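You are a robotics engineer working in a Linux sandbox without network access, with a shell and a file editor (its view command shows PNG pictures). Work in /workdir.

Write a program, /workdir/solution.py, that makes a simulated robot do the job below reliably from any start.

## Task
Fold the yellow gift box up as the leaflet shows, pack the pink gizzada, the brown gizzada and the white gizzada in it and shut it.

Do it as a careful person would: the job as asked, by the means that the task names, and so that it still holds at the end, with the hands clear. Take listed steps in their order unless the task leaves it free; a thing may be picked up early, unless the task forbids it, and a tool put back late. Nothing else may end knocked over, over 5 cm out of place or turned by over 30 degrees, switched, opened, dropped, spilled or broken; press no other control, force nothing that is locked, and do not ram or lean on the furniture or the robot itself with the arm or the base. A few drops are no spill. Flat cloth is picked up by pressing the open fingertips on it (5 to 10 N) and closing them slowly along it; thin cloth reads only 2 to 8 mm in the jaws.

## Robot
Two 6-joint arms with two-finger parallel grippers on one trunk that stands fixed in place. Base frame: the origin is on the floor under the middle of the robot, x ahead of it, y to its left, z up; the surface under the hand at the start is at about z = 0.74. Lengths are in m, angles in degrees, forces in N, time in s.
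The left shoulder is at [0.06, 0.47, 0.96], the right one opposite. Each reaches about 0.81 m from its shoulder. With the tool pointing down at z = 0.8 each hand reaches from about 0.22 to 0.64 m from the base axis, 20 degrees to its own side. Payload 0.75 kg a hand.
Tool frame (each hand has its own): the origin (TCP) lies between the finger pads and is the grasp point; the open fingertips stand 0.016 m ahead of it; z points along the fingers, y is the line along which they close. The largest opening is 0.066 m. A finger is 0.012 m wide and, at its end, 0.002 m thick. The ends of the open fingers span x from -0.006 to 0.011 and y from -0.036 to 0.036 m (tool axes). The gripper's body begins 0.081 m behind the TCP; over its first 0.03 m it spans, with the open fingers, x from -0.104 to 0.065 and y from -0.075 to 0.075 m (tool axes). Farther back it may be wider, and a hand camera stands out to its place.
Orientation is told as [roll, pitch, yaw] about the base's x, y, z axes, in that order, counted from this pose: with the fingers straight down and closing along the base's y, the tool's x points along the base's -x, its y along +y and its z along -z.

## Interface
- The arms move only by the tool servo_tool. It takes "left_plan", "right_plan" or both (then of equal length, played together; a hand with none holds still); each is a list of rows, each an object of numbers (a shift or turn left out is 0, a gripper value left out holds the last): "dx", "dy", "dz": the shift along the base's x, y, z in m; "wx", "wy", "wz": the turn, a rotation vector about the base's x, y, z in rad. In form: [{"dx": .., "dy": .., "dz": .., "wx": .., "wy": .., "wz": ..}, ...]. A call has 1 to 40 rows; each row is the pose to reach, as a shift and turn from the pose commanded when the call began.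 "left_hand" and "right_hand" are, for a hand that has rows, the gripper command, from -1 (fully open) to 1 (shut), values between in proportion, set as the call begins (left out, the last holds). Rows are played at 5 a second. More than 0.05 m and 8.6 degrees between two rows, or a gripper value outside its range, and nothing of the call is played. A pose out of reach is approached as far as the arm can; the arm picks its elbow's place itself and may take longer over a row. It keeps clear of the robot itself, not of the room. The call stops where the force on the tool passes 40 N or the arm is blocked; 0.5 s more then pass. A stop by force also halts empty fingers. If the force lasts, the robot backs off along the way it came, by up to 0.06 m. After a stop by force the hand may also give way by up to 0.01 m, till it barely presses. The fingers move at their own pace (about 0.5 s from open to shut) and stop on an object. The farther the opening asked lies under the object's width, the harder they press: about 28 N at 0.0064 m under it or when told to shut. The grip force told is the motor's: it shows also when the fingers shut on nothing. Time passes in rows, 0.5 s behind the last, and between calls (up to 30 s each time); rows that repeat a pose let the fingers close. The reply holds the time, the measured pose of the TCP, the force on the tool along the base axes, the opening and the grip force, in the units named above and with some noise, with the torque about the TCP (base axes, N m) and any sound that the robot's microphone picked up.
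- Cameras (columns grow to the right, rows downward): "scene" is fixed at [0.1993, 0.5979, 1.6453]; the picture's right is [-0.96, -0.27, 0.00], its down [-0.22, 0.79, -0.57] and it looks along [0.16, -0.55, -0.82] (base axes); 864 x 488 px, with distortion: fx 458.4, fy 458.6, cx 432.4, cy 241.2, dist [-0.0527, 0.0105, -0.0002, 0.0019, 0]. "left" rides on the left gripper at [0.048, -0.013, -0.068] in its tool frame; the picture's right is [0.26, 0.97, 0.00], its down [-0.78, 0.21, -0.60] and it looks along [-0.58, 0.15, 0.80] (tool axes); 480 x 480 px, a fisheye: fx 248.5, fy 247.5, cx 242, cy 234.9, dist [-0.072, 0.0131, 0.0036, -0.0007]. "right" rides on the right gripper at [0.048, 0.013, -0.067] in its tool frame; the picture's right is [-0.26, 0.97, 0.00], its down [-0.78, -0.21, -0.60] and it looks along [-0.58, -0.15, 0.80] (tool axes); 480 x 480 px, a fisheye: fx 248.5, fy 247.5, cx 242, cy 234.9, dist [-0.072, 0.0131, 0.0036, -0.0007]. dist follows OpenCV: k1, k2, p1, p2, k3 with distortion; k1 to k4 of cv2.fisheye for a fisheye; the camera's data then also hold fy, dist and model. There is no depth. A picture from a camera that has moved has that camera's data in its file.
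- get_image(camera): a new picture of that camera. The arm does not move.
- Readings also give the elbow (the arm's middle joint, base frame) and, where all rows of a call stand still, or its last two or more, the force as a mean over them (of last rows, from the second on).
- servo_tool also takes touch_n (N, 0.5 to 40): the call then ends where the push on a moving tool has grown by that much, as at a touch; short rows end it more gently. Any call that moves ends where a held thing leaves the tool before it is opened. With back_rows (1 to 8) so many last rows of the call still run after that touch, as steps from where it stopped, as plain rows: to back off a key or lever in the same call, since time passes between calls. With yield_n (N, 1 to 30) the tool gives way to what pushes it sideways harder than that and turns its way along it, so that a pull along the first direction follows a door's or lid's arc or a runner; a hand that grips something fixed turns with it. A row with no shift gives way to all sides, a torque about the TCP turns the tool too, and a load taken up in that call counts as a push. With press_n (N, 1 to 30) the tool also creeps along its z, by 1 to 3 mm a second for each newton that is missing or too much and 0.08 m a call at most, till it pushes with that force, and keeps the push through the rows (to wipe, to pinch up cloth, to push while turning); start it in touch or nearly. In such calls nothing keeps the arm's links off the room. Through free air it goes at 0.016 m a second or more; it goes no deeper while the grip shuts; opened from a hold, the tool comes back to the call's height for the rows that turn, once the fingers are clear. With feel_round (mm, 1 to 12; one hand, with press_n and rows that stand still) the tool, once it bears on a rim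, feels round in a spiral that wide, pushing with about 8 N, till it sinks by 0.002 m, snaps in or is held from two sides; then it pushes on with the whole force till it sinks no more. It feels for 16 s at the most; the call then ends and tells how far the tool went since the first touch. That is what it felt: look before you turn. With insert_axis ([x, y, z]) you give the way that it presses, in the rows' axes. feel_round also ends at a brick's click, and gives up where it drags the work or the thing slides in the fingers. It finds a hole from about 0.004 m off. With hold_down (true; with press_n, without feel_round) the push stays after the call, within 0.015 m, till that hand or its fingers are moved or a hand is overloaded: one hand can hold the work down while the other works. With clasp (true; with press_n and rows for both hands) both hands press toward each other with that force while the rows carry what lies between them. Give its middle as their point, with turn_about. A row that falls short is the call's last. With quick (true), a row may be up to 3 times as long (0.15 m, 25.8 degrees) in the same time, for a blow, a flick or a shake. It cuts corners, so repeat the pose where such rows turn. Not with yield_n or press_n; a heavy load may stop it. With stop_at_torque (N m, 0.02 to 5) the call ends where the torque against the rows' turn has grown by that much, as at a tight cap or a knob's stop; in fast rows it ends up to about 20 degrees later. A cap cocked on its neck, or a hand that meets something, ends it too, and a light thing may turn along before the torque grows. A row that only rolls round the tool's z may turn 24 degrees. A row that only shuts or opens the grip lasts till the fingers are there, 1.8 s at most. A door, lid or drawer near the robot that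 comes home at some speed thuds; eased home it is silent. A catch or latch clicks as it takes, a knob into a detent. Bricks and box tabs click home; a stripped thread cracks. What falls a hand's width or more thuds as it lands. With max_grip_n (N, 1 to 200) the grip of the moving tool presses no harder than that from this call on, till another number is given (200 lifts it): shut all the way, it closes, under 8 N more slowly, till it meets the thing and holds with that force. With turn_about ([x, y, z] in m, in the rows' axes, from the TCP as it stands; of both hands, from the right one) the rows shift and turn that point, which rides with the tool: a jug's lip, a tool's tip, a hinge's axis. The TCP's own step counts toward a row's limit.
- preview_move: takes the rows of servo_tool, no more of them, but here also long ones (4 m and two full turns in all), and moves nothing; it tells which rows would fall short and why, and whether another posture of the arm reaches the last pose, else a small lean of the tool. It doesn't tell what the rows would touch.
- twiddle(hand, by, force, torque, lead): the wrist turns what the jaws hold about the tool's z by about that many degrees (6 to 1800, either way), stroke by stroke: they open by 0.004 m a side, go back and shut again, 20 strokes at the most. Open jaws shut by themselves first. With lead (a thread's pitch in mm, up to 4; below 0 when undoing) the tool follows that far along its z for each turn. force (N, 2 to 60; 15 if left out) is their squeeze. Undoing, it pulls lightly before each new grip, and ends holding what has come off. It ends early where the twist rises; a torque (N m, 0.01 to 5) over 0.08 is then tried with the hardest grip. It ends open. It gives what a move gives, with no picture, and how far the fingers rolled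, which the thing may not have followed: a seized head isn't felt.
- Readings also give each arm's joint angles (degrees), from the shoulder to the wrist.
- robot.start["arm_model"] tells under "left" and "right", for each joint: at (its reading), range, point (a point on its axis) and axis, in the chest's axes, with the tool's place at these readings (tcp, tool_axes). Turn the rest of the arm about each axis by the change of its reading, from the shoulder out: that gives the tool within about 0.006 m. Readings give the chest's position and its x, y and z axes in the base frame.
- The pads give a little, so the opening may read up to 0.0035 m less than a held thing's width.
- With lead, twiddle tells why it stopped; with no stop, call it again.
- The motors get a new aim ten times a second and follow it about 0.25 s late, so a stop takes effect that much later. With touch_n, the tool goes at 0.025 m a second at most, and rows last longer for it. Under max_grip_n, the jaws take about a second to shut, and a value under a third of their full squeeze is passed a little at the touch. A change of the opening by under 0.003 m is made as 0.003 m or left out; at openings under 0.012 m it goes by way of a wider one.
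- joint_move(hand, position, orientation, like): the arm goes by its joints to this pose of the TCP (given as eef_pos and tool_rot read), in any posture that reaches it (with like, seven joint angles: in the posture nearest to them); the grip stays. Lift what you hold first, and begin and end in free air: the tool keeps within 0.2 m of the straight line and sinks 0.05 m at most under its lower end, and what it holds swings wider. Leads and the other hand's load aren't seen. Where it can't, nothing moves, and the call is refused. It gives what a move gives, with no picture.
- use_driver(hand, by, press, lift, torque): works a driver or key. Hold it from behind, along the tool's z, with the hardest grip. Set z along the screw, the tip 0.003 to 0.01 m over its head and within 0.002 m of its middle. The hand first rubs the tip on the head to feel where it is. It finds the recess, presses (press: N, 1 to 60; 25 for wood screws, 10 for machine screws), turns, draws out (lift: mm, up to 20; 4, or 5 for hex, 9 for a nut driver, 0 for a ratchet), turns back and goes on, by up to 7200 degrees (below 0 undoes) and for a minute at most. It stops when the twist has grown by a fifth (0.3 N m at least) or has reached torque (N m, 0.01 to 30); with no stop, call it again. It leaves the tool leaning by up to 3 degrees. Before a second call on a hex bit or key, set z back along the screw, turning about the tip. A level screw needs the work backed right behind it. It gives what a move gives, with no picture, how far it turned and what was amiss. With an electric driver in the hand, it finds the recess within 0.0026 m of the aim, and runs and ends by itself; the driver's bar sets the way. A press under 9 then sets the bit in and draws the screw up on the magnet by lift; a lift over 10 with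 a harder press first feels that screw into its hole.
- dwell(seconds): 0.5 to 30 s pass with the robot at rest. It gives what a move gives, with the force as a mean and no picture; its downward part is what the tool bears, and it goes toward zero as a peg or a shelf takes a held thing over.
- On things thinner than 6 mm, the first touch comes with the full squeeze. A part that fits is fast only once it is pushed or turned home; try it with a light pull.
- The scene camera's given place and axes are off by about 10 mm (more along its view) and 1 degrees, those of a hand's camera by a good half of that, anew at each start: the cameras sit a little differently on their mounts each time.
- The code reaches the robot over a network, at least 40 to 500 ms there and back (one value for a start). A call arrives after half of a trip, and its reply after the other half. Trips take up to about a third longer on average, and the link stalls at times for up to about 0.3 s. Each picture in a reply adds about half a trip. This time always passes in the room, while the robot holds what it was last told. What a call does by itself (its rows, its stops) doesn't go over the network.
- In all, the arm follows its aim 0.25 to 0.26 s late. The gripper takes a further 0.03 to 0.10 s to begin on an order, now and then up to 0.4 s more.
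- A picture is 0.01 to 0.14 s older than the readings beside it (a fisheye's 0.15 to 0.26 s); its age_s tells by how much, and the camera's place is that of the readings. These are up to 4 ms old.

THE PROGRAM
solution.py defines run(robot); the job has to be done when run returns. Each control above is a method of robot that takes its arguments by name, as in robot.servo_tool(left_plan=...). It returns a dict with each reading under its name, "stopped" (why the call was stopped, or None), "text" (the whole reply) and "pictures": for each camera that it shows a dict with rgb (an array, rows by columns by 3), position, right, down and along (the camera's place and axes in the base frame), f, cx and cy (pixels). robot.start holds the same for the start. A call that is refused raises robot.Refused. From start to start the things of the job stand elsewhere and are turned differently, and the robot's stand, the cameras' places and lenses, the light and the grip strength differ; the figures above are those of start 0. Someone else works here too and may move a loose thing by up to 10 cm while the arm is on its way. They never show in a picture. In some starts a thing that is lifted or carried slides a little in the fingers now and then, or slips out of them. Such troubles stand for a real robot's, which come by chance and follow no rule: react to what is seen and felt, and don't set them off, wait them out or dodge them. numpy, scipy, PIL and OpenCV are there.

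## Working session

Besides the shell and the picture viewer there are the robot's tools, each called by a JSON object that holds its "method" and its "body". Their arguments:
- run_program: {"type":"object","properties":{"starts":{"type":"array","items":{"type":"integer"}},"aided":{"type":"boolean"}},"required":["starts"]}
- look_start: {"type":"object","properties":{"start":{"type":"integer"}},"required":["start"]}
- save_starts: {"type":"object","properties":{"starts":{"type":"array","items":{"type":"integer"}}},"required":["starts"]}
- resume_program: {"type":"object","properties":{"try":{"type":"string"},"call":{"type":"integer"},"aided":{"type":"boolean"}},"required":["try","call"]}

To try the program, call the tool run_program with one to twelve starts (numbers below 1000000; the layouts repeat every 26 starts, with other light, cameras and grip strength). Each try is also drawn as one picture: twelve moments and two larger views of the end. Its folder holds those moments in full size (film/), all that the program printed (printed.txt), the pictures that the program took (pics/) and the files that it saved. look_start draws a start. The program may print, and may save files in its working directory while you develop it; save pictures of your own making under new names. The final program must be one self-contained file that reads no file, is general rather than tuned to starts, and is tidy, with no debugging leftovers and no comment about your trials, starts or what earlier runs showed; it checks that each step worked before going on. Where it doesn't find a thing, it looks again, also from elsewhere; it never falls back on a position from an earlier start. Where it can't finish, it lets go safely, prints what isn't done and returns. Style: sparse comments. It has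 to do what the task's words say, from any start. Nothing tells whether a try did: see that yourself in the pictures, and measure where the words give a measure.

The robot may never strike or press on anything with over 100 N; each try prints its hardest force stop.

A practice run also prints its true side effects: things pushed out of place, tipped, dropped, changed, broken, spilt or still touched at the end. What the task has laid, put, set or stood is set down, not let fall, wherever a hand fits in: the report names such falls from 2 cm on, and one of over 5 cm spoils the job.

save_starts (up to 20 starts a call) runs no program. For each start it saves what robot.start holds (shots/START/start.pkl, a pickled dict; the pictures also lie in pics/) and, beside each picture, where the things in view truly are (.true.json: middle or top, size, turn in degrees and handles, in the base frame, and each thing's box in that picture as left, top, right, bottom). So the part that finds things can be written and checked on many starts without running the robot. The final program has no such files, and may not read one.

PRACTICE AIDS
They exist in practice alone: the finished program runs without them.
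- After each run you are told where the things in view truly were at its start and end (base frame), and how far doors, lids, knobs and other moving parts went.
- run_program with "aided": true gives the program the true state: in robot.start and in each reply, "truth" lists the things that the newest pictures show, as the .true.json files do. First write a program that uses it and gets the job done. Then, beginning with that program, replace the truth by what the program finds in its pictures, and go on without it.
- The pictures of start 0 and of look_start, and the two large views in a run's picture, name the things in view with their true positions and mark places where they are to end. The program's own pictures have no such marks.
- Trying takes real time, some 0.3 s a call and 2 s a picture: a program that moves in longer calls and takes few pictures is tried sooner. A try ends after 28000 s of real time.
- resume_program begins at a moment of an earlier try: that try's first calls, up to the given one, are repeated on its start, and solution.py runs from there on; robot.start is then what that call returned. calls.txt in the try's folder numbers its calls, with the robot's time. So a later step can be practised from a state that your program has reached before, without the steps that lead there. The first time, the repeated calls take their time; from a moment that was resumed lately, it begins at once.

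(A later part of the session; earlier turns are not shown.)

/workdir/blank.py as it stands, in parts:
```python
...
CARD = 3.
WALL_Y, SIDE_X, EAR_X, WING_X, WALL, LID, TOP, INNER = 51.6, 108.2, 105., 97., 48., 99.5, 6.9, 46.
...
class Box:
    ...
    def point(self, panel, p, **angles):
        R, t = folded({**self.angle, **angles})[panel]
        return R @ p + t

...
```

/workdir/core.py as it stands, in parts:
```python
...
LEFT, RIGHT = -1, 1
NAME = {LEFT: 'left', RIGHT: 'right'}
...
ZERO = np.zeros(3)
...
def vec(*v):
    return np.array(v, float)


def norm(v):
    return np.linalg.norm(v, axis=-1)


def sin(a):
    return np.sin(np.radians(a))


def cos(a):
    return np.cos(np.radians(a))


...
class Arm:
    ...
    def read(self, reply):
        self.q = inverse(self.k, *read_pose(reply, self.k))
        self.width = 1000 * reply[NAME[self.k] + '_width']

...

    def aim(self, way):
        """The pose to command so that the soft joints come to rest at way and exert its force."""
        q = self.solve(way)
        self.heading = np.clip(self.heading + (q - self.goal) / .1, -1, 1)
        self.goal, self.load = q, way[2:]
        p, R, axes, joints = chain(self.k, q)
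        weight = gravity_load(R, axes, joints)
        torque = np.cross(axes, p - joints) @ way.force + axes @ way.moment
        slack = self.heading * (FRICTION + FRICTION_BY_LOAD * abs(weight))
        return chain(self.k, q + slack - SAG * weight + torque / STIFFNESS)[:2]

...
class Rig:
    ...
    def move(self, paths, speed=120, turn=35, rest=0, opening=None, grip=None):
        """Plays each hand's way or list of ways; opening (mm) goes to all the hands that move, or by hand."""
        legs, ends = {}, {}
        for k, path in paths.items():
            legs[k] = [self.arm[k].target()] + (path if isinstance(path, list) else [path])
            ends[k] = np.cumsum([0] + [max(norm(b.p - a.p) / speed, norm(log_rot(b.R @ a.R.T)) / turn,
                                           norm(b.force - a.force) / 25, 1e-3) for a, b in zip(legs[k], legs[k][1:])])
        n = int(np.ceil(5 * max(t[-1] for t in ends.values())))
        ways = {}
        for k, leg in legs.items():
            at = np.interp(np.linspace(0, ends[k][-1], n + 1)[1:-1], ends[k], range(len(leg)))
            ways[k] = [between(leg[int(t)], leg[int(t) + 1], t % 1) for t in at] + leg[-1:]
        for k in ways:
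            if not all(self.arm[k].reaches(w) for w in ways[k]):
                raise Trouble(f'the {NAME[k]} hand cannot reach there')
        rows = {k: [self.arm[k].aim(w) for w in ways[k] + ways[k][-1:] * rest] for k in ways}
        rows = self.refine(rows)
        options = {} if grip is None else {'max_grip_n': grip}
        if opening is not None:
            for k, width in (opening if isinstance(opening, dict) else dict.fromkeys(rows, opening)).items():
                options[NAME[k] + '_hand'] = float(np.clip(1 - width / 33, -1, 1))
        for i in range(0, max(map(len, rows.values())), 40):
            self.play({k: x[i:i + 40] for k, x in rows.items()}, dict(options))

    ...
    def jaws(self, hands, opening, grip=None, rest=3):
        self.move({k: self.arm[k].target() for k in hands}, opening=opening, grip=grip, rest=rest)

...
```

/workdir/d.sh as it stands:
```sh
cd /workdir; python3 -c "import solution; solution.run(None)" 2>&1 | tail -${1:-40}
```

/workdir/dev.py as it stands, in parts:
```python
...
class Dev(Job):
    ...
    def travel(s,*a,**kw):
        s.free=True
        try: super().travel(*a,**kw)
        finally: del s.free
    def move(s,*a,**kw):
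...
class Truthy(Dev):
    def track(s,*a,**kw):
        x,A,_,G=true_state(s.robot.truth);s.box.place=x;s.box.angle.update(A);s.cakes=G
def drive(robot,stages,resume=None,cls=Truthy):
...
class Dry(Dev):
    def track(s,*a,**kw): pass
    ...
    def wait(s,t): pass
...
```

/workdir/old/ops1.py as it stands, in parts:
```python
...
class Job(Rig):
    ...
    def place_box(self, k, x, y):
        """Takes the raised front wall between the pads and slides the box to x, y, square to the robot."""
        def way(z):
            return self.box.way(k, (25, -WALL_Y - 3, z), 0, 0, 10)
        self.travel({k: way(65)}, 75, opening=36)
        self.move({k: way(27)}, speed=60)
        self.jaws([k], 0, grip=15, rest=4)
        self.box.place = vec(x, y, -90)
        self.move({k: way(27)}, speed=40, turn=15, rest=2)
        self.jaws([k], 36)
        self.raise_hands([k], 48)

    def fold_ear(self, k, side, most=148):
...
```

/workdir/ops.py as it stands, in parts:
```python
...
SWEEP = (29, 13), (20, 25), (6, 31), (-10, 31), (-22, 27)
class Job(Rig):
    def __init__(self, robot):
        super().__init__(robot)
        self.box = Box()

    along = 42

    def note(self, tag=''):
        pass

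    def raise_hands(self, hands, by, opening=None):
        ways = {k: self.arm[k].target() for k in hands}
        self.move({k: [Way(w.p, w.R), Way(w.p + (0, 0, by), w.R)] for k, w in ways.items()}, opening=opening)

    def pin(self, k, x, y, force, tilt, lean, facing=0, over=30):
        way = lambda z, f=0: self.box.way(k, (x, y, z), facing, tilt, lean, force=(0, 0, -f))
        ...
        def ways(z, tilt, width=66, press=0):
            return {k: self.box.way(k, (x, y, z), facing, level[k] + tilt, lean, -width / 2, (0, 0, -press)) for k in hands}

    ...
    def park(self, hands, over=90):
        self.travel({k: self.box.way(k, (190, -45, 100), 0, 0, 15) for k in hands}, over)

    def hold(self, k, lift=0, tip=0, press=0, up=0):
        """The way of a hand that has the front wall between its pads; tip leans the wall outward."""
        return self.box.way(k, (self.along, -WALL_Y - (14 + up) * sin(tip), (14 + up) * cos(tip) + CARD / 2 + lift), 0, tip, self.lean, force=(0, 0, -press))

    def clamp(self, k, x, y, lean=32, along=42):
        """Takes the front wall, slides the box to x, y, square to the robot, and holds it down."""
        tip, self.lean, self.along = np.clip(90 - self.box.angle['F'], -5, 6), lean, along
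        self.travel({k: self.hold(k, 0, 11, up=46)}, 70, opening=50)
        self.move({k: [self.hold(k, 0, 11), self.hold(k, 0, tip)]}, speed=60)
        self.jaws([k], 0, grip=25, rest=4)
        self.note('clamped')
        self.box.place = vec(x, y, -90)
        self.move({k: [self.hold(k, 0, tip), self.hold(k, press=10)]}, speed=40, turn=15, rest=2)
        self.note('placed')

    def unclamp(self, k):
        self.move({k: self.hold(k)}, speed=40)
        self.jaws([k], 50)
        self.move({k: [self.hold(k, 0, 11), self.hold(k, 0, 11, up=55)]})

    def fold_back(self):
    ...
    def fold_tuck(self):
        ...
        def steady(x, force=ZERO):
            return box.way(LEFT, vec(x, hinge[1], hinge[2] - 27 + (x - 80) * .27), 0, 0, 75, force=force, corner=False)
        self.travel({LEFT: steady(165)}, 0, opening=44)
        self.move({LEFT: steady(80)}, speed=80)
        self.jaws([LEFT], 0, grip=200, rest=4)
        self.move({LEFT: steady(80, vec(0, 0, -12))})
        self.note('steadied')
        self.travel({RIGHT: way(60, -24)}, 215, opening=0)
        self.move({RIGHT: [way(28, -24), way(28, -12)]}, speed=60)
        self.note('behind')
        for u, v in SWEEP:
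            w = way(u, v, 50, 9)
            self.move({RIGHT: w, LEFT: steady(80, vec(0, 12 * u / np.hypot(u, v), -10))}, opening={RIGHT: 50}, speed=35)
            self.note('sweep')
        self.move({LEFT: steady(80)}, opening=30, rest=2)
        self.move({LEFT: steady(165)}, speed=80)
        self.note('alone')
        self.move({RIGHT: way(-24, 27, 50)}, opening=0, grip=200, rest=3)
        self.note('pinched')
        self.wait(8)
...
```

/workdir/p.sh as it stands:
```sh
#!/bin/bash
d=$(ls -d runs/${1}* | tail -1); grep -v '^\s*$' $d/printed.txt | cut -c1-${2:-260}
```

```bash
cd /workdir && ./p.sh 046 | grep -v "~" | cut -c1-190
```

```text
132 clamped | l [-37 -50  18] e[0 1 0] w2 g33 | r [186 -45 101] e[ 3  0 -1] w36 g0 | box d[0.4 1.4] -0.3 B=88 F=91 lbe=90 lfe=89 li=99 lo=90 lt=80 rfe=98 rw=2
133 placed | l [-37 -54  18] e[ 0 -2 -1] w2 g33 | box d[ 0.5 -2. ] -0.8 tilt 1 
135 hoisted | l [-39 -55  36] e[-2 -2 -3] w2 g33 | r [203  -6  20] e[ 2 -1 -2] w66 g0 | box d[-1.5 -2.1] -0.3 tilt 4 
136 under | r [183  -2  12] e[ 8  3 -1] w66 g0 | box d[-1.9 -2.4] -0.0 tilt 3 rbe=98 ro=-4
137 lowered | l [-38 -53  18] e[-1 -1 -1] w2 g33 | r [169  -5  23] e[-3  0  2] w66 g0 | box d[-1.3 -0.9] -0.6 ri=5 ro=9 rt=6
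138 lift 22 | r [162  -7  43] e[-2 -2  0] w66 g0 | box d[-1.2 -0.8] -0.6 ri=8 ro=18 rt=9
139 lift 45 | r [139  -7  73] e[-1 -2 -3] w66 g0 | box d[-1.1 -0.7] -0.6 L=-1 ro=39
140 lift 90 | r [74 -6 98] e[ 2 -1 -1] w66 g0 | box d[-0.9 -0.8] -0.6 ri=6 ro=87 rt=7
141 over | r [49 -5 85] e[ 2  0 -1] w66 g0 | box d[-0.9 -0.8] -0.6 L=0 ri=13 ro=91 rt=37
142 free | r [160  -4 109] e[ 1  1 -1] w66 g0 | box d[-0.8 -0.7] -0.5 ri=1 ro=45 rt=15
== done j.clamp(LEFT,395,-10),j.raise_side(RIGHT),j.track() call 142 t 305.1
144 upright | r [94 -8 46] e[ 3 -3 -6] w48 g0 | box d[0.1 0.1] -0.1 ri=12 ro=91 rt=75
145 roll 185 | r [91 -8 36] e[ 5 -3 -8] w40 g0 | box d[0.2 0.2] -0.2 rt=95
146 roll 200 | r [91 -7 32] e[ 3 -2 -5] w40 g0 | box d[0.1 0.2] -0.2 ri=18 rt=99
147 roll 215 | r [92 -7 27] e[ 2 -2 -4] w40 g0 | box d[0.2 0.2] -0.2 rbe=96 ri=30
148 roll 226 | r [93 -7 24] e[ 0 -2 -3] w40 g0 | box d[0.1 0.2] -0.2 ri=38
149 roll 236 | r [96 -7 21] e[-1 -2 -1] w40 g0 | box d[0.2 0.2] -0.2 rbe=95 rfe=96 ri=45
150 roll 245 | r [97 -7 18] e[-2 -2 -2] w36 g1 | box d[0.2 0.2] -0.2 ri=52
151 roll 252 | r [99 -7 16] e[-3 -2 -1] w32 g1 | box d[0.2 0.3] -0.2 rbe=94 rfe=95 ri=57
  !! stopped in row 1 (right hand): the held thing left the tool; the commanded pose is now the measured one []
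153 roll 260 | l [-36 -52  18] e[0 0 0] w2 g34 | r [102  -7  17] e[-4 -2  1] w27 g5 | box d[1.  0.3] -0.2 ri=76 rt=85
  !! stopped in row 1 (right hand): the held thing left the tool; the commanded pose is now the measured one []
155 roll 270 | l [-36 -50  18] e[0 1 0] w2 g33 | r [105  -4  17] e[-4  1  2] w20 g2 | box d[0.  2.3] 0.3 rbe=90 rfe=90 ri=99 ro=89 rt=73
156 squeeze | r [107  -3  15] e[-2  2  0] w14 g9 | box d[-0.2  2.7] 0.5 ri=105 ro=90 rt=75
157 level | r [105  -4  13] e[ 0  1 -4] w9 g12 | box d[0.2 2.2] 0.2 
158 down | r [105  -4  14] e[ 0  1 -2] w9 g12 | box d[0.2 2.2] 0.2 
  !! None ['heard: click']
159 down | r [105  -5   7] e[ 0  0 -6] w9 g12 | box d[0.1 2.1] 0.2 ri=98 rt=83
161 open | r [107  -5   6] e[ 2  0 -6] w44 g0 | box d[0.3 1.9] -0.0 ri=96
162 free | r [106  -4  74] e[ 1  1 -3] w44 g0 | box d[0.3 1.9] -0.0 B=90
== done j.roll_side(RIGHT),j.track() call 162 t 333.6
167  | l [-186  -48   97] e[-2 -1 -5] w50 g0 | r [184 -43  98] e[ 0  2 -3] w44 g0 | box d[0. 0.] 0.0 B=90 F=90 lfe=89 li=99 lo=90 lt=80 lw=1 rbe=90 rfe=90 ri=96 ro=89 rt=83 rw=2
== done j.park([RIGHT]),j.unclamp(LEFT),j.park(NAME),j.track(),j.note() call 167 t 343.4
171 steadied | l [-81  54 119] e[-1  1 -3] w2 g33 | box d[0.4 1.9] -0.1 
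173 behind | r [-33  62 182] e[-2  1  7] w0 g26 | box d[0.5 1.8] -0.1 
174 sweep | r [-31  59 183] e[ 0 -1  7] w48 g0 | box d[-0.3  1.2] -3.0 L=4 T=20
175 sweep | r [-32  55 176] e[3 1 7] w49 g0 | box d[-0.2  1.2] -2.9 tilt 1 T=39
176 sweep | r [-34  46 149] e[ 1 -2 -6] w49 g0 | box d[-0.4  1.3] -2.9 T=93
177 sweep | r [-34  48 136] e[ 1  1 -3] w50 g1 | box d[-0.1  2.1] -2.4 T=120
178 sweep | r [-31  57 120] e[ 4  6 -7] w50 g2 | box d[-0.   2.1] -2.4 B=92 L=2 T=152
180 alone | l [-167   53  141] e[-2  0 -4] w30 g0 | box d[17.2 52.8] 23.5 T=122
181 pinched | r [-31  53 108] e[  4   1 -17] w7 g33 | box d[-3.4 -9.3] -2.1 tilt 6 L=-1 T=172
182 dwell | box d[-3.7 -9.1] -2.2 tilt 6 
183 open | r [-30  51 108] e[  5   0 -17] w60 g0 | box d[-7.  10.7] -7.2 B=90 T=103
185 free | l [-186  -46   98] e[-2 -1 -3] w30 g0 | r [185 -43  98] e[ 1  2 -4] w60 g0 | box d[-7.  10.5] -7.2 
== done j.fold_tuck(),j.track() call 185 t 382.9
188 clamped | l [ 48 -49  17] e[-2  2 -2] w2 g33 | box d[0.  2.8] 0.6 
189 placed | l [ 46 -50  17] e[-4  2 -2] w2 g33 | box d[-1.7  2.8] 0.1 tilt 1 
191 behind | r [117  64  77] e[ 0  1 -3] w0 g26 | box d[-0.2 -0. ] -0.1 tilt 1 
192 sweep | r [117  60  80] e[-3 -3 -1] w45 g0 | box d[ 0.6 -1. ] -0.3 tilt 4 B=92 L=6 rw=23
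193 sweep | r [117  56  81] e[ 4  4 -4] w45 g0 | box d[ 0.6 -1.5] -0.3 tilt 5 rw=30
194 sweep | r [112  56  82] e[11  9 -6] w45 g0 | box d[-0.3 -2.5] 0.1 tilt 5 rw=36
195 sweep | r [100  64  90] e[11 17  0] w45 g0 | box d[-2.  -3.4] 1.1 tilt 4 rw=24
196 sweep | r [90 68 91] e[11 17  1] w45 g0 | box d[-2.3 -3.7] 1.3 tilt 3 rw=26
197 pinched | r [78 57 88] e[ 3  7 -1] w0 g0 | box d[-2.4 -3.8] 1.2 tilt 2 L=4 rw=19
198 open | r [85 66 90] e[10 17  0] w55 g0 | box d[ 2.  -7.5] -0.8 tilt 4 L=12 T=98 rw=21
200 free | r [182 -44  99] e[-2  1 -3] w56 g0 | box d[  7.2 -12.3] -3.2 L=2 rw=14
== done j.clamp(LEFT,395,-10,32,-45),j.track(),j.fold_wing(RIGHT),j.unclamp(LEFT),j.park([LEFT]),j.track() call 204 t 417.3
207 clamped | l [-185  -53   98] e[-2 -3 -3] w50 g0 | r [-50 -49  15] e[ 0  2 -3] w2 g33 | box d[0.5 1.8] -0.5 
208 placed | r [-49 -50  15] e[ 1  2 -3] w2 g34 | box d[2.4 0.8] -1.0 tilt 1 
210 behind | l [-120   61   76] e[-3 -1 -4] w0 g26 | box d[ 0.4 -0.4] 0.0 tilt 1 
211 sweep | l [-120   58   78] e[ 0 -3 -2] w45 g0 | box d[-0.3 -1.2] 0.8 tilt 3 L=6 lw=22
212 sweep | l [-116   49   78] e[-3 -2 -6] w45 g0 | box d[-0.6 -1.8] 0.9 tilt 5 lw=46
213 sweep | l [-99  38  83] e[ 3 -7 -4] w46 g0 | box d[-0.3 -1.8] 0.9 tilt 1 L=1 lw=93
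214 sweep | l [-87  43  89] e[ 2 -2  0] w46 g0 | box d[-0.3 -1.9] 0.9 B=90 L=-1 lw=117
215 sweep | l [-80  50  89] e[0 1 1] w46 g1 | box d[-0.3 -1.9] 0.9 lw=133
216 pinched | l [-76  48  87] e[-1  0 -1] w6 g28 | box d[-0.2 -1.9] 0.8 L=1 lw=172
217 open | l [-76  48  87] e[-1  0 -2] w56 g0 | box d[-0.2 -1.9] 0.9 lw=129
219 free | l [-185  -45   98] e[-1  0 -4] w56 g0 | box d[-0.2 -1.9] 0.9 L=-1 lw=83
== done j.clamp(RIGHT,395,-10,32,-45),j.track(),j.fold_wing(LEFT),j.unclamp(RIGHT),j.park([RIGHT]),j.track() call 223 t 450.5
225 astride | r [ -6  36 129] e[ 0 -3 -7] w30 g0 | box d[0.  0.1] 0.1 L=4 T=129
226 lid 15 | r [ -3  14 112] e[  3  -3 -18] w22 g5 | box d[  1.7 -43.7] 0.1 tilt 8 L=-1 T=153
227 lid 30 | r [ -4  -2 110] e[  2  -1 -10] w30 g2 | box d[  0.2 -42. ] -0.4 T=139
228 lid 45 | r [ -4 -11 101] e[ 2  4 -4] w30 g3 | box d[  0.2 -45.2] -0.6 L=3
229 lid 55 | r [ -4 -22  91] e[ 2  2 -5] w30 g2 | box d[ -0.6 -56.3] -1.5 B=92 T=140
230 lid 62 | r [ -4 -28  84] e[ 2  0 -5] w30 g2 | box d[ -0.8 -64.1] -1.7 L=2
231 lid 68 | r [ -2 -32  75] e[ 4  0 -7] w30 g2 | box d[ -0.1 -69.7] -2.0 L=0 T=142 ro=89
232 lid 75 | r [ -3 -34  69] e[ 3  2 -5] w30 g2 | box d[ -0.1 -72. ] -2.1 
233 lid 82 | r [ -4 -34  65] e[ 2  3 -1] w30 g1 | box d[ -0.4 -72.9] -2.0 L=-1
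234 lid 88 | r [ -5 -29  65] e[1 9 7] w30 g1 | box d[ -0.2 -72.8] -2.0 tilt 3 T=144
235 press | r [ -5 -27  65] e[ 1 11 11] w30 g0 | box d[ -0.5 -72.7] -2.0 tilt 3 
236 press | box d[ -0.7 -72.7] -2.1 tilt 4 T=146
237 press | box d[ -0.8 -72.8] -2.1 tilt 4 
238 free | r [ -2 -35 128] e[ 4  3 -5] w30 g1 | box d[ -0.1 -92.9] -2.0 tilt 14 T=121
240  | r [185 -43  98] e[ 1  2 -3] w30 g1 | box d[180.2 -91.3] -1.1 tilt 9 B=90 F=90 L=-1 T=118 lbe=89 li=99 lo=90 lt=80 lw=83 rbe=89 ro=89 rt=83 rw=14
== done j.shut(RIGHT),j.park([RIGHT]),j.wait(3),j.note() call 240 t 477.8
```

View /workdir/runs/046_start22/film.png

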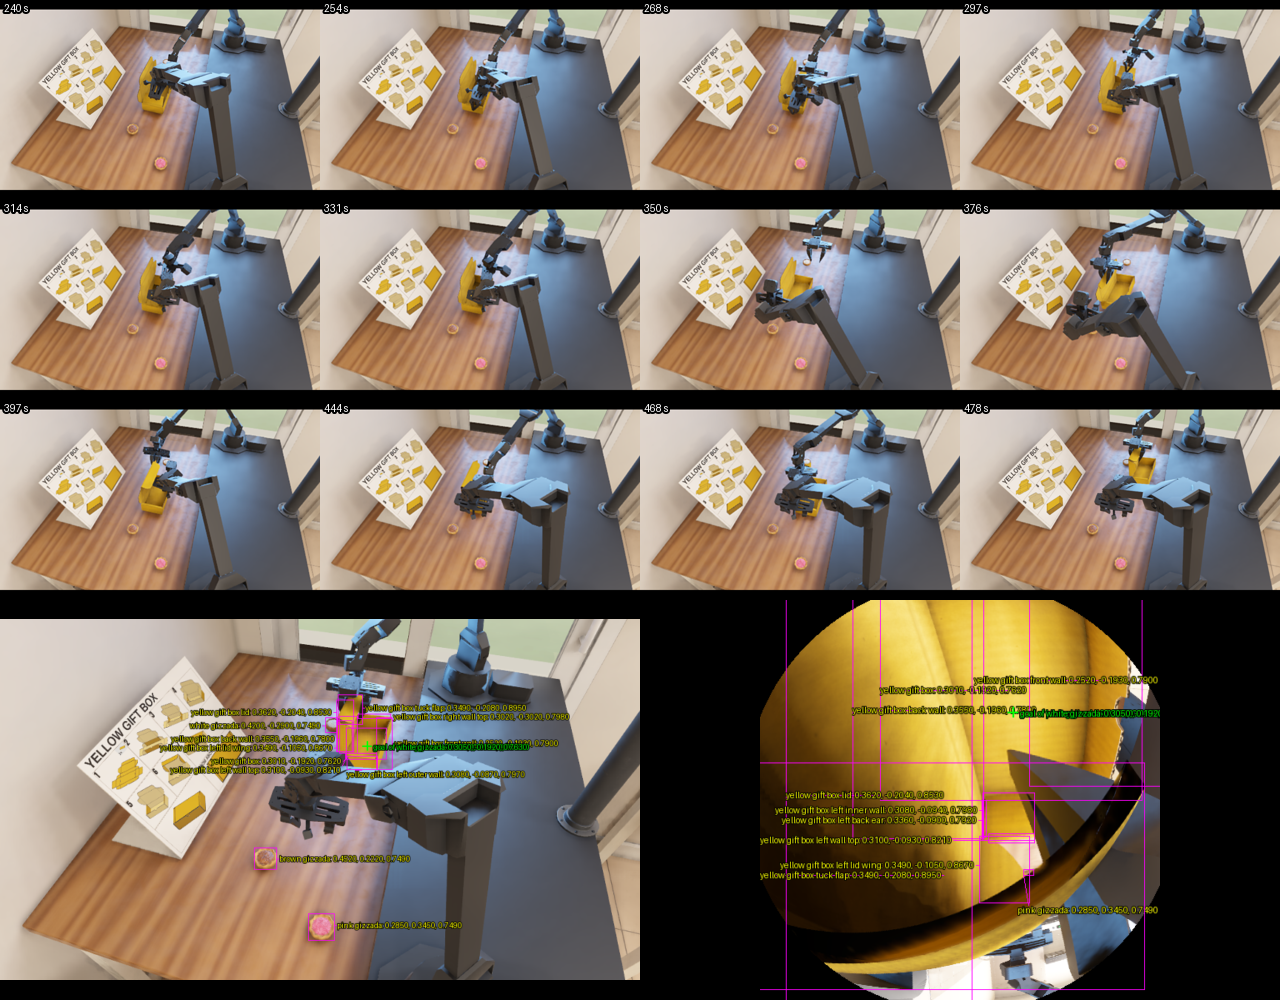

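```bash
cd /workdir && python3 - <<'E'
s=open('core.py').read()
s=s.replace("""        rows = {k: [self.arm[k].aim(w) for w in ways[k]""","""        for k in ways:
            self.arm[k].catch_up(ways[k][0])
        rows = {k: [self.arm[k].aim(w) for w in ways[k]""")
s=s.replace("""    def aim(self, way):""","""    def catch_up(self, way):
        \"\"\"Unless the hand is to press on something, joints that have stuck off their goal set out from where they are.\"\"\"
        if norm(way.force) < 1:
            self.goal = np.where(abs(self.q - self.goal) > .2, self.q, self.goal)

    def aim(self, way):""")
open('core.py','w').write(s)
s=open('ops.py').read()
s=s.replace("(self.along, -WALL_Y - (14 + up) * sin(tip), (14 + up) * cos(tip) + CARD / 2 + lift)","(42, -WALL_Y - (14 + up) * sin(tip), (14 + up) * cos(tip) + CARD / 2 + lift)")
s=s.replace(", lean=32, along=42)",", lean=32)").replace("tip, self.lean, self.along = np.clip(90 - self.box.angle['F'], -5, 6), lean, along","tip, self.lean = np.clip(90 - self.box.angle['F'], -5, 6), lean").replace("    along = 42\n\n","")
s=s.replace("""        self.travel({k: self.hold(k, 0, 11, up=46)}, 70, opening=50)
        self.move({k: [self.hold(k, 0, 11), self.hold(k, 0, tip)]}, speed=60)
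""","""        self.travel({k: self.hold(k, 0, tip, up=46)}, 70, opening=44)
        self.move({k: self.hold(k, 0, tip)}, speed=60)
""")
s=s.replace("""        self.jaws([k], 50)
        self.move({k: [self.hold(k, 0, 11), self.hold(k, 0, 11, up=55)]})
""","""        self.jaws([k], 36)
        self.move({k: self.hold(k, up=55)})
""")
a=s.index("        for u, v in SWEEP:\n            w = way(u, v, 50, 9)")
s=s[:a]+'''        for u, v in SWEEP[:4]:
            w = way(u, v, 50, 7)
            self.move({RIGHT: w, LEFT: steady(80, vec(0, 10 * u / np.hypot(u, v), -10))}, opening={RIGHT: 50}, speed=35)
            self.note('sweep')
        self.move({RIGHT: way(-20, 24, 28, 4), LEFT: steady(80)}, opening={RIGHT: 28}, speed=35, rest=1)
        self.note('astride')
        self.jaws([LEFT], 24)
        self.move({LEFT: steady(165)}, speed=80)
        self.note('alone')
        self.move({RIGHT: way(-24, 2)}, opening=0, grip=200, rest=3)
        self.note('pinched')
        self.wait(8)
        self.note('dwell')
        self.move({RIGHT: way(-24, 18)}, opening=64)
        self.note('open')
        self.move({RIGHT: way(25, 18)}, speed=60)
        box.angle['T'] = 102
        self.park([LEFT], 0)
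        self.note('free')

    def ridge(self, k, x, ahead=0, up=0, force=ZERO, **angles):
        """A way with the shut fingertips on the crease between the lid and the tuck flap."""
        p = self.box.point('L', (x, WALL_Y + WALL + LID, CARD / 2), **angles) + (0, -ahead, up + CARD / 2)
        return self.box.way(k, p, 90, 20, -5, force=force, corner=False)

    def fold_wing(self, k):
        box = self.box

        def way(u, v, width=0, force=0):
            a = np.degrees(np.arctan2(max(v, 0), u))
            p = box.point('L', (WING_X + u, WALL_Y + WALL + 48, CARD / 2 + v))
            return box.way(k, p, 0, 0, 70, width / 2, force * vec(-sin(a), -cos(a), 0), corner=False)
        self.travel({-k: self.ridge(-k, -30, 3, 20)}, 170, opening=0)
        self.move({-k: [self.ridge(-k, -30, 3), self.ridge(-k, -30, 3, 0, (0, 0, -16))]}, speed=30, rest=1)
        self.note('pinned')
        self.travel({k: way(80, -28)}, 0, opening=0)
        self.move({k: [way(26, -28), way(26, -12)]}, speed=70)
        self.note('behind')
        for u, v in SWEEP:
            self.move({k: way(.9 * u, v, 50, 5)}, opening=50, speed=45)
            self.note('sweep')
        self.move({k: way(-22, 27, 50)}, opening=0, grip=20, rest=13)
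        self.note('pinched')
        self.jaws([k], 56)
        self.note('open')
        self.move({k: way(80, 2)}, speed=80)
        box.angle[NAME[k][0] + 'w'] = 96
        self.raise_hands([-k], 25)
        self.note('free')

    def shut(self, k):
        def way(a, press=0):
            down, forward = np.interp(a, (0, 15, 45), (12, 9, 4)), np.interp(a, (0, 30), (3, 0))
            return self.ridge(k, 0, np.interp(a, (40, 80), (0, -10)), 0, (0, -forward, -down - press), L=a)
        self.travel({k: self.ridge(k, 0, 0, 20)}, 170, opening=0)
        self.move({k: [self.ridge(k, 0), self.ridge(k, 0, 0, 0, (0, 0, -12))]}, speed=30, rest=1)
        self.note('on')
        for a in (8, 15, 30, 45, 55, 62, 68, 75, 82, 90):
            self.move({k: way(a)}, speed=40)
            self.note(f'lid {a}')
        for f in (6, 14, 22):
            self.move({k: way(91, f)}, rest=3)
            self.note('press')
        self.raise_hands([k], 80)
        self.note('free')
'''
open('ops.py','w').write(s)
E
cat > solution.py <<'E'
import sys; sys.path.insert(0,'/workdir')
from dev import *
def run(robot): drive(robot,['j.clamp(LEFT,365,-10),j.unclamp(LEFT),j.park([LEFT]),j.track()',
'j.fold_tuck(),j.track()','j.fold_wing(LEFT),j.park([RIGHT],175),j.track()','j.park([LEFT],0),j.fold_wing(RIGHT),j.park([LEFT],175),j.track()','j.park([RIGHT],0),j.shut(RIGHT),j.park([RIGHT]),j.wait(3),j.note()'],resume=('046_start22',167))
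E
./d.sh 70
```

```text
   ~ 171 L.rail/lw=-0 L.rail/L=0
== dry j.clamp(LEFT,365,-10),j.unclamp(LEFT),j.park([LEFT]),j.track() 175
   ~ 180 L.f-/lw=-2 L.f-/L=-2 L.f+/lw=-1 L.f+/L=-1
   ~ 185 R.cam/T=7
   ~ 186 R.cam/T=6
   ~ 189 R.cam/T=1
== dry j.fold_tuck(),j.track() 192
   ~ 195 R.f+/L=-1 R.f+/T=-0 R.f-/L=0 R.f-/T=0
== dry j.fold_wing(LEFT),j.park([RIGHT],175),j.track() 206
   ~ 210 L.f-/L=-1 L.f-/T=-0 L.f+/L=0 L.f+/T=0
== dry j.park([LEFT],0),j.fold_wing(RIGHT),j.park([LEFT],175),j.track() 221
   ~ 232 R.cam/T=8
   ~ 233 R.cam/T=2
   ~ 234 R.cam/T=-5
== dry j.park([RIGHT],0),j.shut(RIGHT),j.park([RIGHT]),j.wait(3),j.note() 239
```

{"method": "resume_program", "body": {"try": "runs/046_start22", "call": 167, "aided": true}}

```text
start 22: the program ran to its end; ended at 474 s after 65 calls; force stops 1, the hardest at 45 N; side effects: gift box lid is still touched; gift box flap is still touched; picture: runs/047_start22/film.png
truly, at the start (base frame, m): yellow gift box middle [0.337, -0.035, 0.741], turned -88.0 degrees; pink gizzada middle [0.285, 0.345, 0.749], turned -114.0 degrees; yellow gift box inside top [0.341, -0.035, 0.743], turned -88.0 degrees; brown gizzada middle [0.434, 0.212, 0.749], turned -131.0 degrees; white gizzada middle [0.42, -0.29, 0.749], turned 139.0 degrees; yellow gift box right outer wall middle [0.341, -0.167, 0.741], turned to -0.0 degrees (shut 90.0, open 0.0); yellow gift box right front ear middle [0.267, -0.165, 0.741], turned to -0.0 degrees (shut 90.0, open 0.0); yellow gift box right wall top middle [0.342, -0.195, 0.741], turned to 0.0 degrees (shut 90.0, open 0.0); yellow gift box left inner wall middle [0.33, 0.151, 0.741], turned to 0.0 degrees (shut 90.0, open 0.0); yellow gift box right inner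 wall middle [0.343, -0.221, 0.741], turned to 0.0 degrees (shut 90.0, open 0.0); yellow gift box left wall top middle [0.331, 0.125, 0.741], turned to 0.0 degrees (shut 90.0, open 0.0); yellow gift box right back ear middle [0.415, -0.159, 0.741], turned to 0.0 degrees (shut 90.0, open 0.0); yellow gift box front wall middle [0.261, -0.038, 0.741], turned to 0.0 degrees (shut 90.0, open 0.0); yellow gift box left back ear middle [0.406, 0.095, 0.741], turned to 0.0 degrees (shut 90.0, open 0.0); yellow gift box left outer wall middle [0.332, 0.098, 0.741], turned to -0.0 degrees (shut 90.0, open 0.0); yellow gift box back wall middle [0.412, -0.032, 0.741], turned to -0.0 degrees (shut 90.0, open 0.0)
truly, at the end (base frame, m): yellow gift box middle [0.372, 0.002, 0.742], turned -90.0 degrees; pink gizzada middle [0.285, 0.345, 0.749], turned -114.0 degrees; yellow gift box inside top [0.376, 0.002, 0.743], turned -90.0 degrees; brown gizzada middle [0.452, 0.222, 0.749], turned -113.0 degrees; white gizzada middle [0.42, -0.29, 0.749], turned 139.0 degrees; yellow gift box tuck flap middle [0.355, 0.002, 0.859], turned to 104.7 degrees (shut 90.0, open 0.0); yellow gift box lid middle [0.396, 0.002, 0.832], turned to 30.7 degrees (shut 90.0, open 0.0); yellow gift box left lid wing middle [0.391, 0.115, 0.83], turned to 20.2 degrees (shut 90.0, open 0.0); yellow gift box left wall top middle [0.373, 0.108, 0.79], turned to 88.9 degrees (shut 90.0, open 0.0); yellow gift box right lid wing middle [0.38, -0.099, 0.824], turned to 74.2 degrees (shut 90.0, open 0.0); yellow gift box left outer wall middle [0.373, 0.111, 0.766], turned to 89.4 degrees (shut 90.0, open 0.0); yellow gift box front wall middle [0.321, 0.003, 0.765], turned to 90.2 degrees (shut 90.0,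 open 0.0); yellow gift box back wall middle [0.423, 0.002, 0.766], turned to 91.6 degrees (shut 90.0, open 0.0); yellow gift box right wall top middle [0.371, -0.103, 0.789], turned to 95.0 degrees (shut 90.0, open 0.0); yellow gift box right inner wall middle [0.372, -0.099, 0.766], turned to 84.3 degrees (shut 90.0, open 0.0); yellow gift box right front ear middle [0.342, -0.102, 0.764], turned to 89.4 degrees (shut 90.0, open 0.0)
truly, parts that move: yellow gift box right outer wall turns from 90 (shut) to 0 (open) degrees: -0 at the start, -3.7 to 90.8 on the way, 89.5 at the end; yellow gift box right front ear turns from 90 (shut) to 0 (open) degrees: -0 at the start, -0 to 98.4 on the way, 89.4 at the end; yellow gift box right wall top turns from 90 (shut) to 0 (open) degrees: 0 at the start, 0 to 95 on the way, 95 at the end; yellow gift box left inner wall turns from 90 (shut) to 0 (open) degrees: 0 at the start, 0 to 99 on the way, 90.2 at the end; yellow gift box right inner wall turns from 90 (shut) to 0 (open) degrees: 0 at the start, 0 to 105.5 on the way, 84.3 at the end; yellow gift box left wall top turns from 90 (shut) to 0 (open) degrees: 0 at the start, 0 to 88.9 on the way, 88.9 at the end; yellow gift box right back ear turns from 90 (shut) to 0 (open) degrees: 0 at the start, 0 to 98.5 on the way, 89.4 at the end; yellow gift box front wall turns from 90 (shut) to 0 (open) degrees: 0 at the start, 0 to 90.7 on the way, 90.2 at the end
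```

```bash
cd /workdir && ./p.sh 047 | grep -v "~" | cut -c1-170
```

```text
170 clamped | l [-36 -51  17] e[ 1  1 -1] w2 g33 | r [184 -42  98] e[ 0  2 -3] w44 g0 | box d[0.1 0.8] -0.2 B=89 F=90 li=99 lo=90 lt=80 rbe=90 rfe=90 ri=96 ro=90 rt=84 rw
171 placed | l [-39 -48  18] e[-2  4 -1] w2 g33 | box d[-4.  5.] 0.4 tilt 1 
== done j.clamp(LEFT,365,-10),j.unclamp(LEFT),j.park([LEFT]),j.track() call 175 t 357.8
179 steadied | l [-83  55 118] e[-3  1 -4] w2 g33 | box d[0.2 0.7] -0.1 tilt 1 
181 behind | r [-36  67 175] e[-1  1 -2] w0 g26 | box d[0.3 0.6] -0.1 tilt 2 L=2 rt=82
182 sweep | r [-31  69 177] e[ 4  3 -1] w49 g0 | box d[1.7 0.1] -2.9 L=4 T=16 rt=84
183 sweep | r [-30  64 175] e[ 5 10  6] w49 g0 | box d[1.7 0.2] -2.9 tilt 1 L=5 T=23
184 sweep | r [-30  61 175] e[ 5 13 20] w49 g0 | box d[1.8 0.1] -3.0 T=25
185 sweep | r [-32  58 150] e[ 3 11 11] w50 g0 | box d[2.9 2.6] -1.6 T=97
186 astride | r [-33  55 145] e[ 2 12 16] w28 g0 | box d[3.6 4.8] -0.1 B=91 L=1 T=122 rt=83
188 alone | l [-167   53  142] e[-2 -1 -3] w24 g0 | box d[3.3 4.8] -0.1 
189 pinched | r [-39  58 145] e[-4  7 20] w2 g32 | box d[-1.7  7.6] 0.1 tilt 2 L=3 T=172
190 dwell | box d[-2.1  7.9] 0.1 tilt 2 
191 open | r [-38  35 123] e[-3  0 -2] w64 g0 | box d[-2.3  7.7] 0.0 L=1 T=103
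193 free | l [-185  -46   98] e[-1 -1 -4] w24 g0 | r [-37  34 174] e[-2 -1  0] w64 g0 | box d[-2.3  7.7] 0.0 
== done j.fold_tuck(),j.track() call 193 t 396.4
195 pinned | r [-31  45 150] e[-1  0  0] w0 g25 | box d[-0.1 -0.2] -0.0 T=112
197 behind | l [-126   61   93] e[-3  0 -4] w0 g26 | box d[-0.1 -0.1] 0.0 
198 sweep | l [-123   56   93] e[ 1 -6 -4] w50 g0 | box d[ 0. -0.] 0.0 lw=44
199 sweep | l [-110   39   93] e[  5 -11  -4] w50 g0 | box d[-0. -0.] 0.0 lw=74
200 sweep | l [-96  32  93] e[  6 -12  -4] w50 g0 | box d[-0.  -0.1] 0.0 lw=40
201 sweep | l [-84  41  97] e[ 4 -2  1] w50 g0 | box d[-0.1 -0.1] 0.0 
202 sweep | l [-77  53  99] e[0 5 3] w50 g0 | box d[-0.1 -0.1] 0.0 
203 pinched | l [-77  49  93] e[-2  1 -4] w2 g20 | box d[-0.  -0.4] 0.2 lw=8
204 open | l [-77  48  94] e[-2  0 -2] w56 g0 | box d[-0.  -0.4] 0.2 lw=23
206 free | l [-179   46   94] e[-2 -2 -4] w56 g0 | r [-29  44 171] e[ 1 -2 -5] w0 g26 | box d[0.4 0.1] -0.0 T=104
== done j.fold_wing(LEFT),j.park([RIGHT],175),j.track() call 207 t 424.9
210 pinned | l [ 29  44 151] e[-1 -1  0] w0 g25 | r [184 -45  96] e[ 0  0 -5] w0 g26 | box d[ 0.1 -0.1] 0.1 T=112
212 behind | r [122  62  95] e[-1  1 -3] w0 g26 | box d[0.1 0.1] -0.0 T=114
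213 sweep | r [120  59  96] e[-3 -2 -1] w50 g0 | box d[ 0.1 -0.2] -0.0 rw=44
214 sweep | r [107  40  93] e[ -8 -10  -4] w50 g0 | box d[ 0.1 -0.2] -0.0 rw=80
215 sweep | r [95 37 95] e[-7 -7 -2] w50 g0 | box d[ 0.1 -0.2] -0.1 rw=97
216 sweep | r [83 43 97] e[-5 -1  0] w50 g0 | box d[ 0.1 -0.2] -0.0 rw=118
217 sweep | r [74 50 97] e[-3  3  0] w50 g1 | box d[ 0.1 -0.2] -0.0 rw=138
218 pinched | r [74 47 93] e[-1 -1 -3] w6 g20 | box d[ 0.4 -0.6] -0.3 rw=172
219 open | r [74 46 94] e[-1 -2 -2] w56 g0 | box d[ 0.4 -0.6] -0.4 rw=131
221 free | l [ 28  41 173] e[-2 -4 -2] w0 g25 | r [178  48  94] e[ 1  0 -4] w56 g0 | box d[ 0.4 -0.5] -0.4 T=104 rw=74
== done j.park([LEFT],0),j.fold_wing(RIGHT),j.park([LEFT],175),j.track() call 222 t 456.1
225 on | l [-186  -47   98] e[-2 -1 -4] w0 g25 | r [ -2  48 150] e[-2  0  0] w0 g26 | box d[-0.7  0. ] -0.1 T=109 rt=85
226 lid 8 | r [ -2  30 148] e[-2 -6 -1] w0 g26 | box d[-0.6  0.1] -0.0 L=10
227 lid 15 | r [ -2  21 146] e[-2 -3 -1] w0 g26 | box d[-0.6  0.1] -0.0 L=15
228 lid 30 | r [ -2   1 137] e[-2  1  1] w0 g26 | box d[-0.4  0.1] 0.1 L=27 T=106 li=94 lt=85 lw=20
229 lid 45 | r [ -2  -8 133] e[-2 11 12] w0 g26 | box d[ 0.1 -0.8] -0.0 L=32 li=90 lt=89 lw=19 ri=84 rt=95 rw=76
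230 lid 55 | r [ -1  -8 132] e[-1 20 25] w0 g26 | box d[ 0.1 -0.7] -0.0 
231 lid 62 | r [ -4  -8 132] e[-4 24 36] w0 g26 | box d[-2.  -0.5] -0.2 rw=74
  !! stopped in row 2 (right hand): the force on the tool passed its limit at 45 N (the readings are from after the stop); the commanded pose is now the measured one []
    q right [  58.   34.   85.    5.   44. -131.]
  File "/workdir/dev.py", line 82, in move
    try: super().move(*a,**kw)
  File "/workdir/core.py", line 228, in move
    self.play({k: x[i:i + 40] for k, x in rows.items()}, dict(options))
  File "/workdir/dev.py", line 72, in play
    s.send(rows,options)
  File "/workdir/dev.py", line 73, in send
    def send(s,rows,options): Job.play(s,rows,options)
  File "/workdir/core.py", line 248, in play
    raise (Slipped if 'left the tool' in why else Trouble)(f'a move was cut short ({why})')
core.Trouble: a move was cut short (stopped in row 2 (right hand): the force on the tool passed its limit at 45 N (the readings are from after the stop); the commanded po
232 exc | l [-187  -47   97] e[0 0 0] w0 g25 | r [ -9  -8 135] e[0 0 0] w0 g0 | box d[-6.3 -3.1] -0.7 L=31 T=105 lw=20
```

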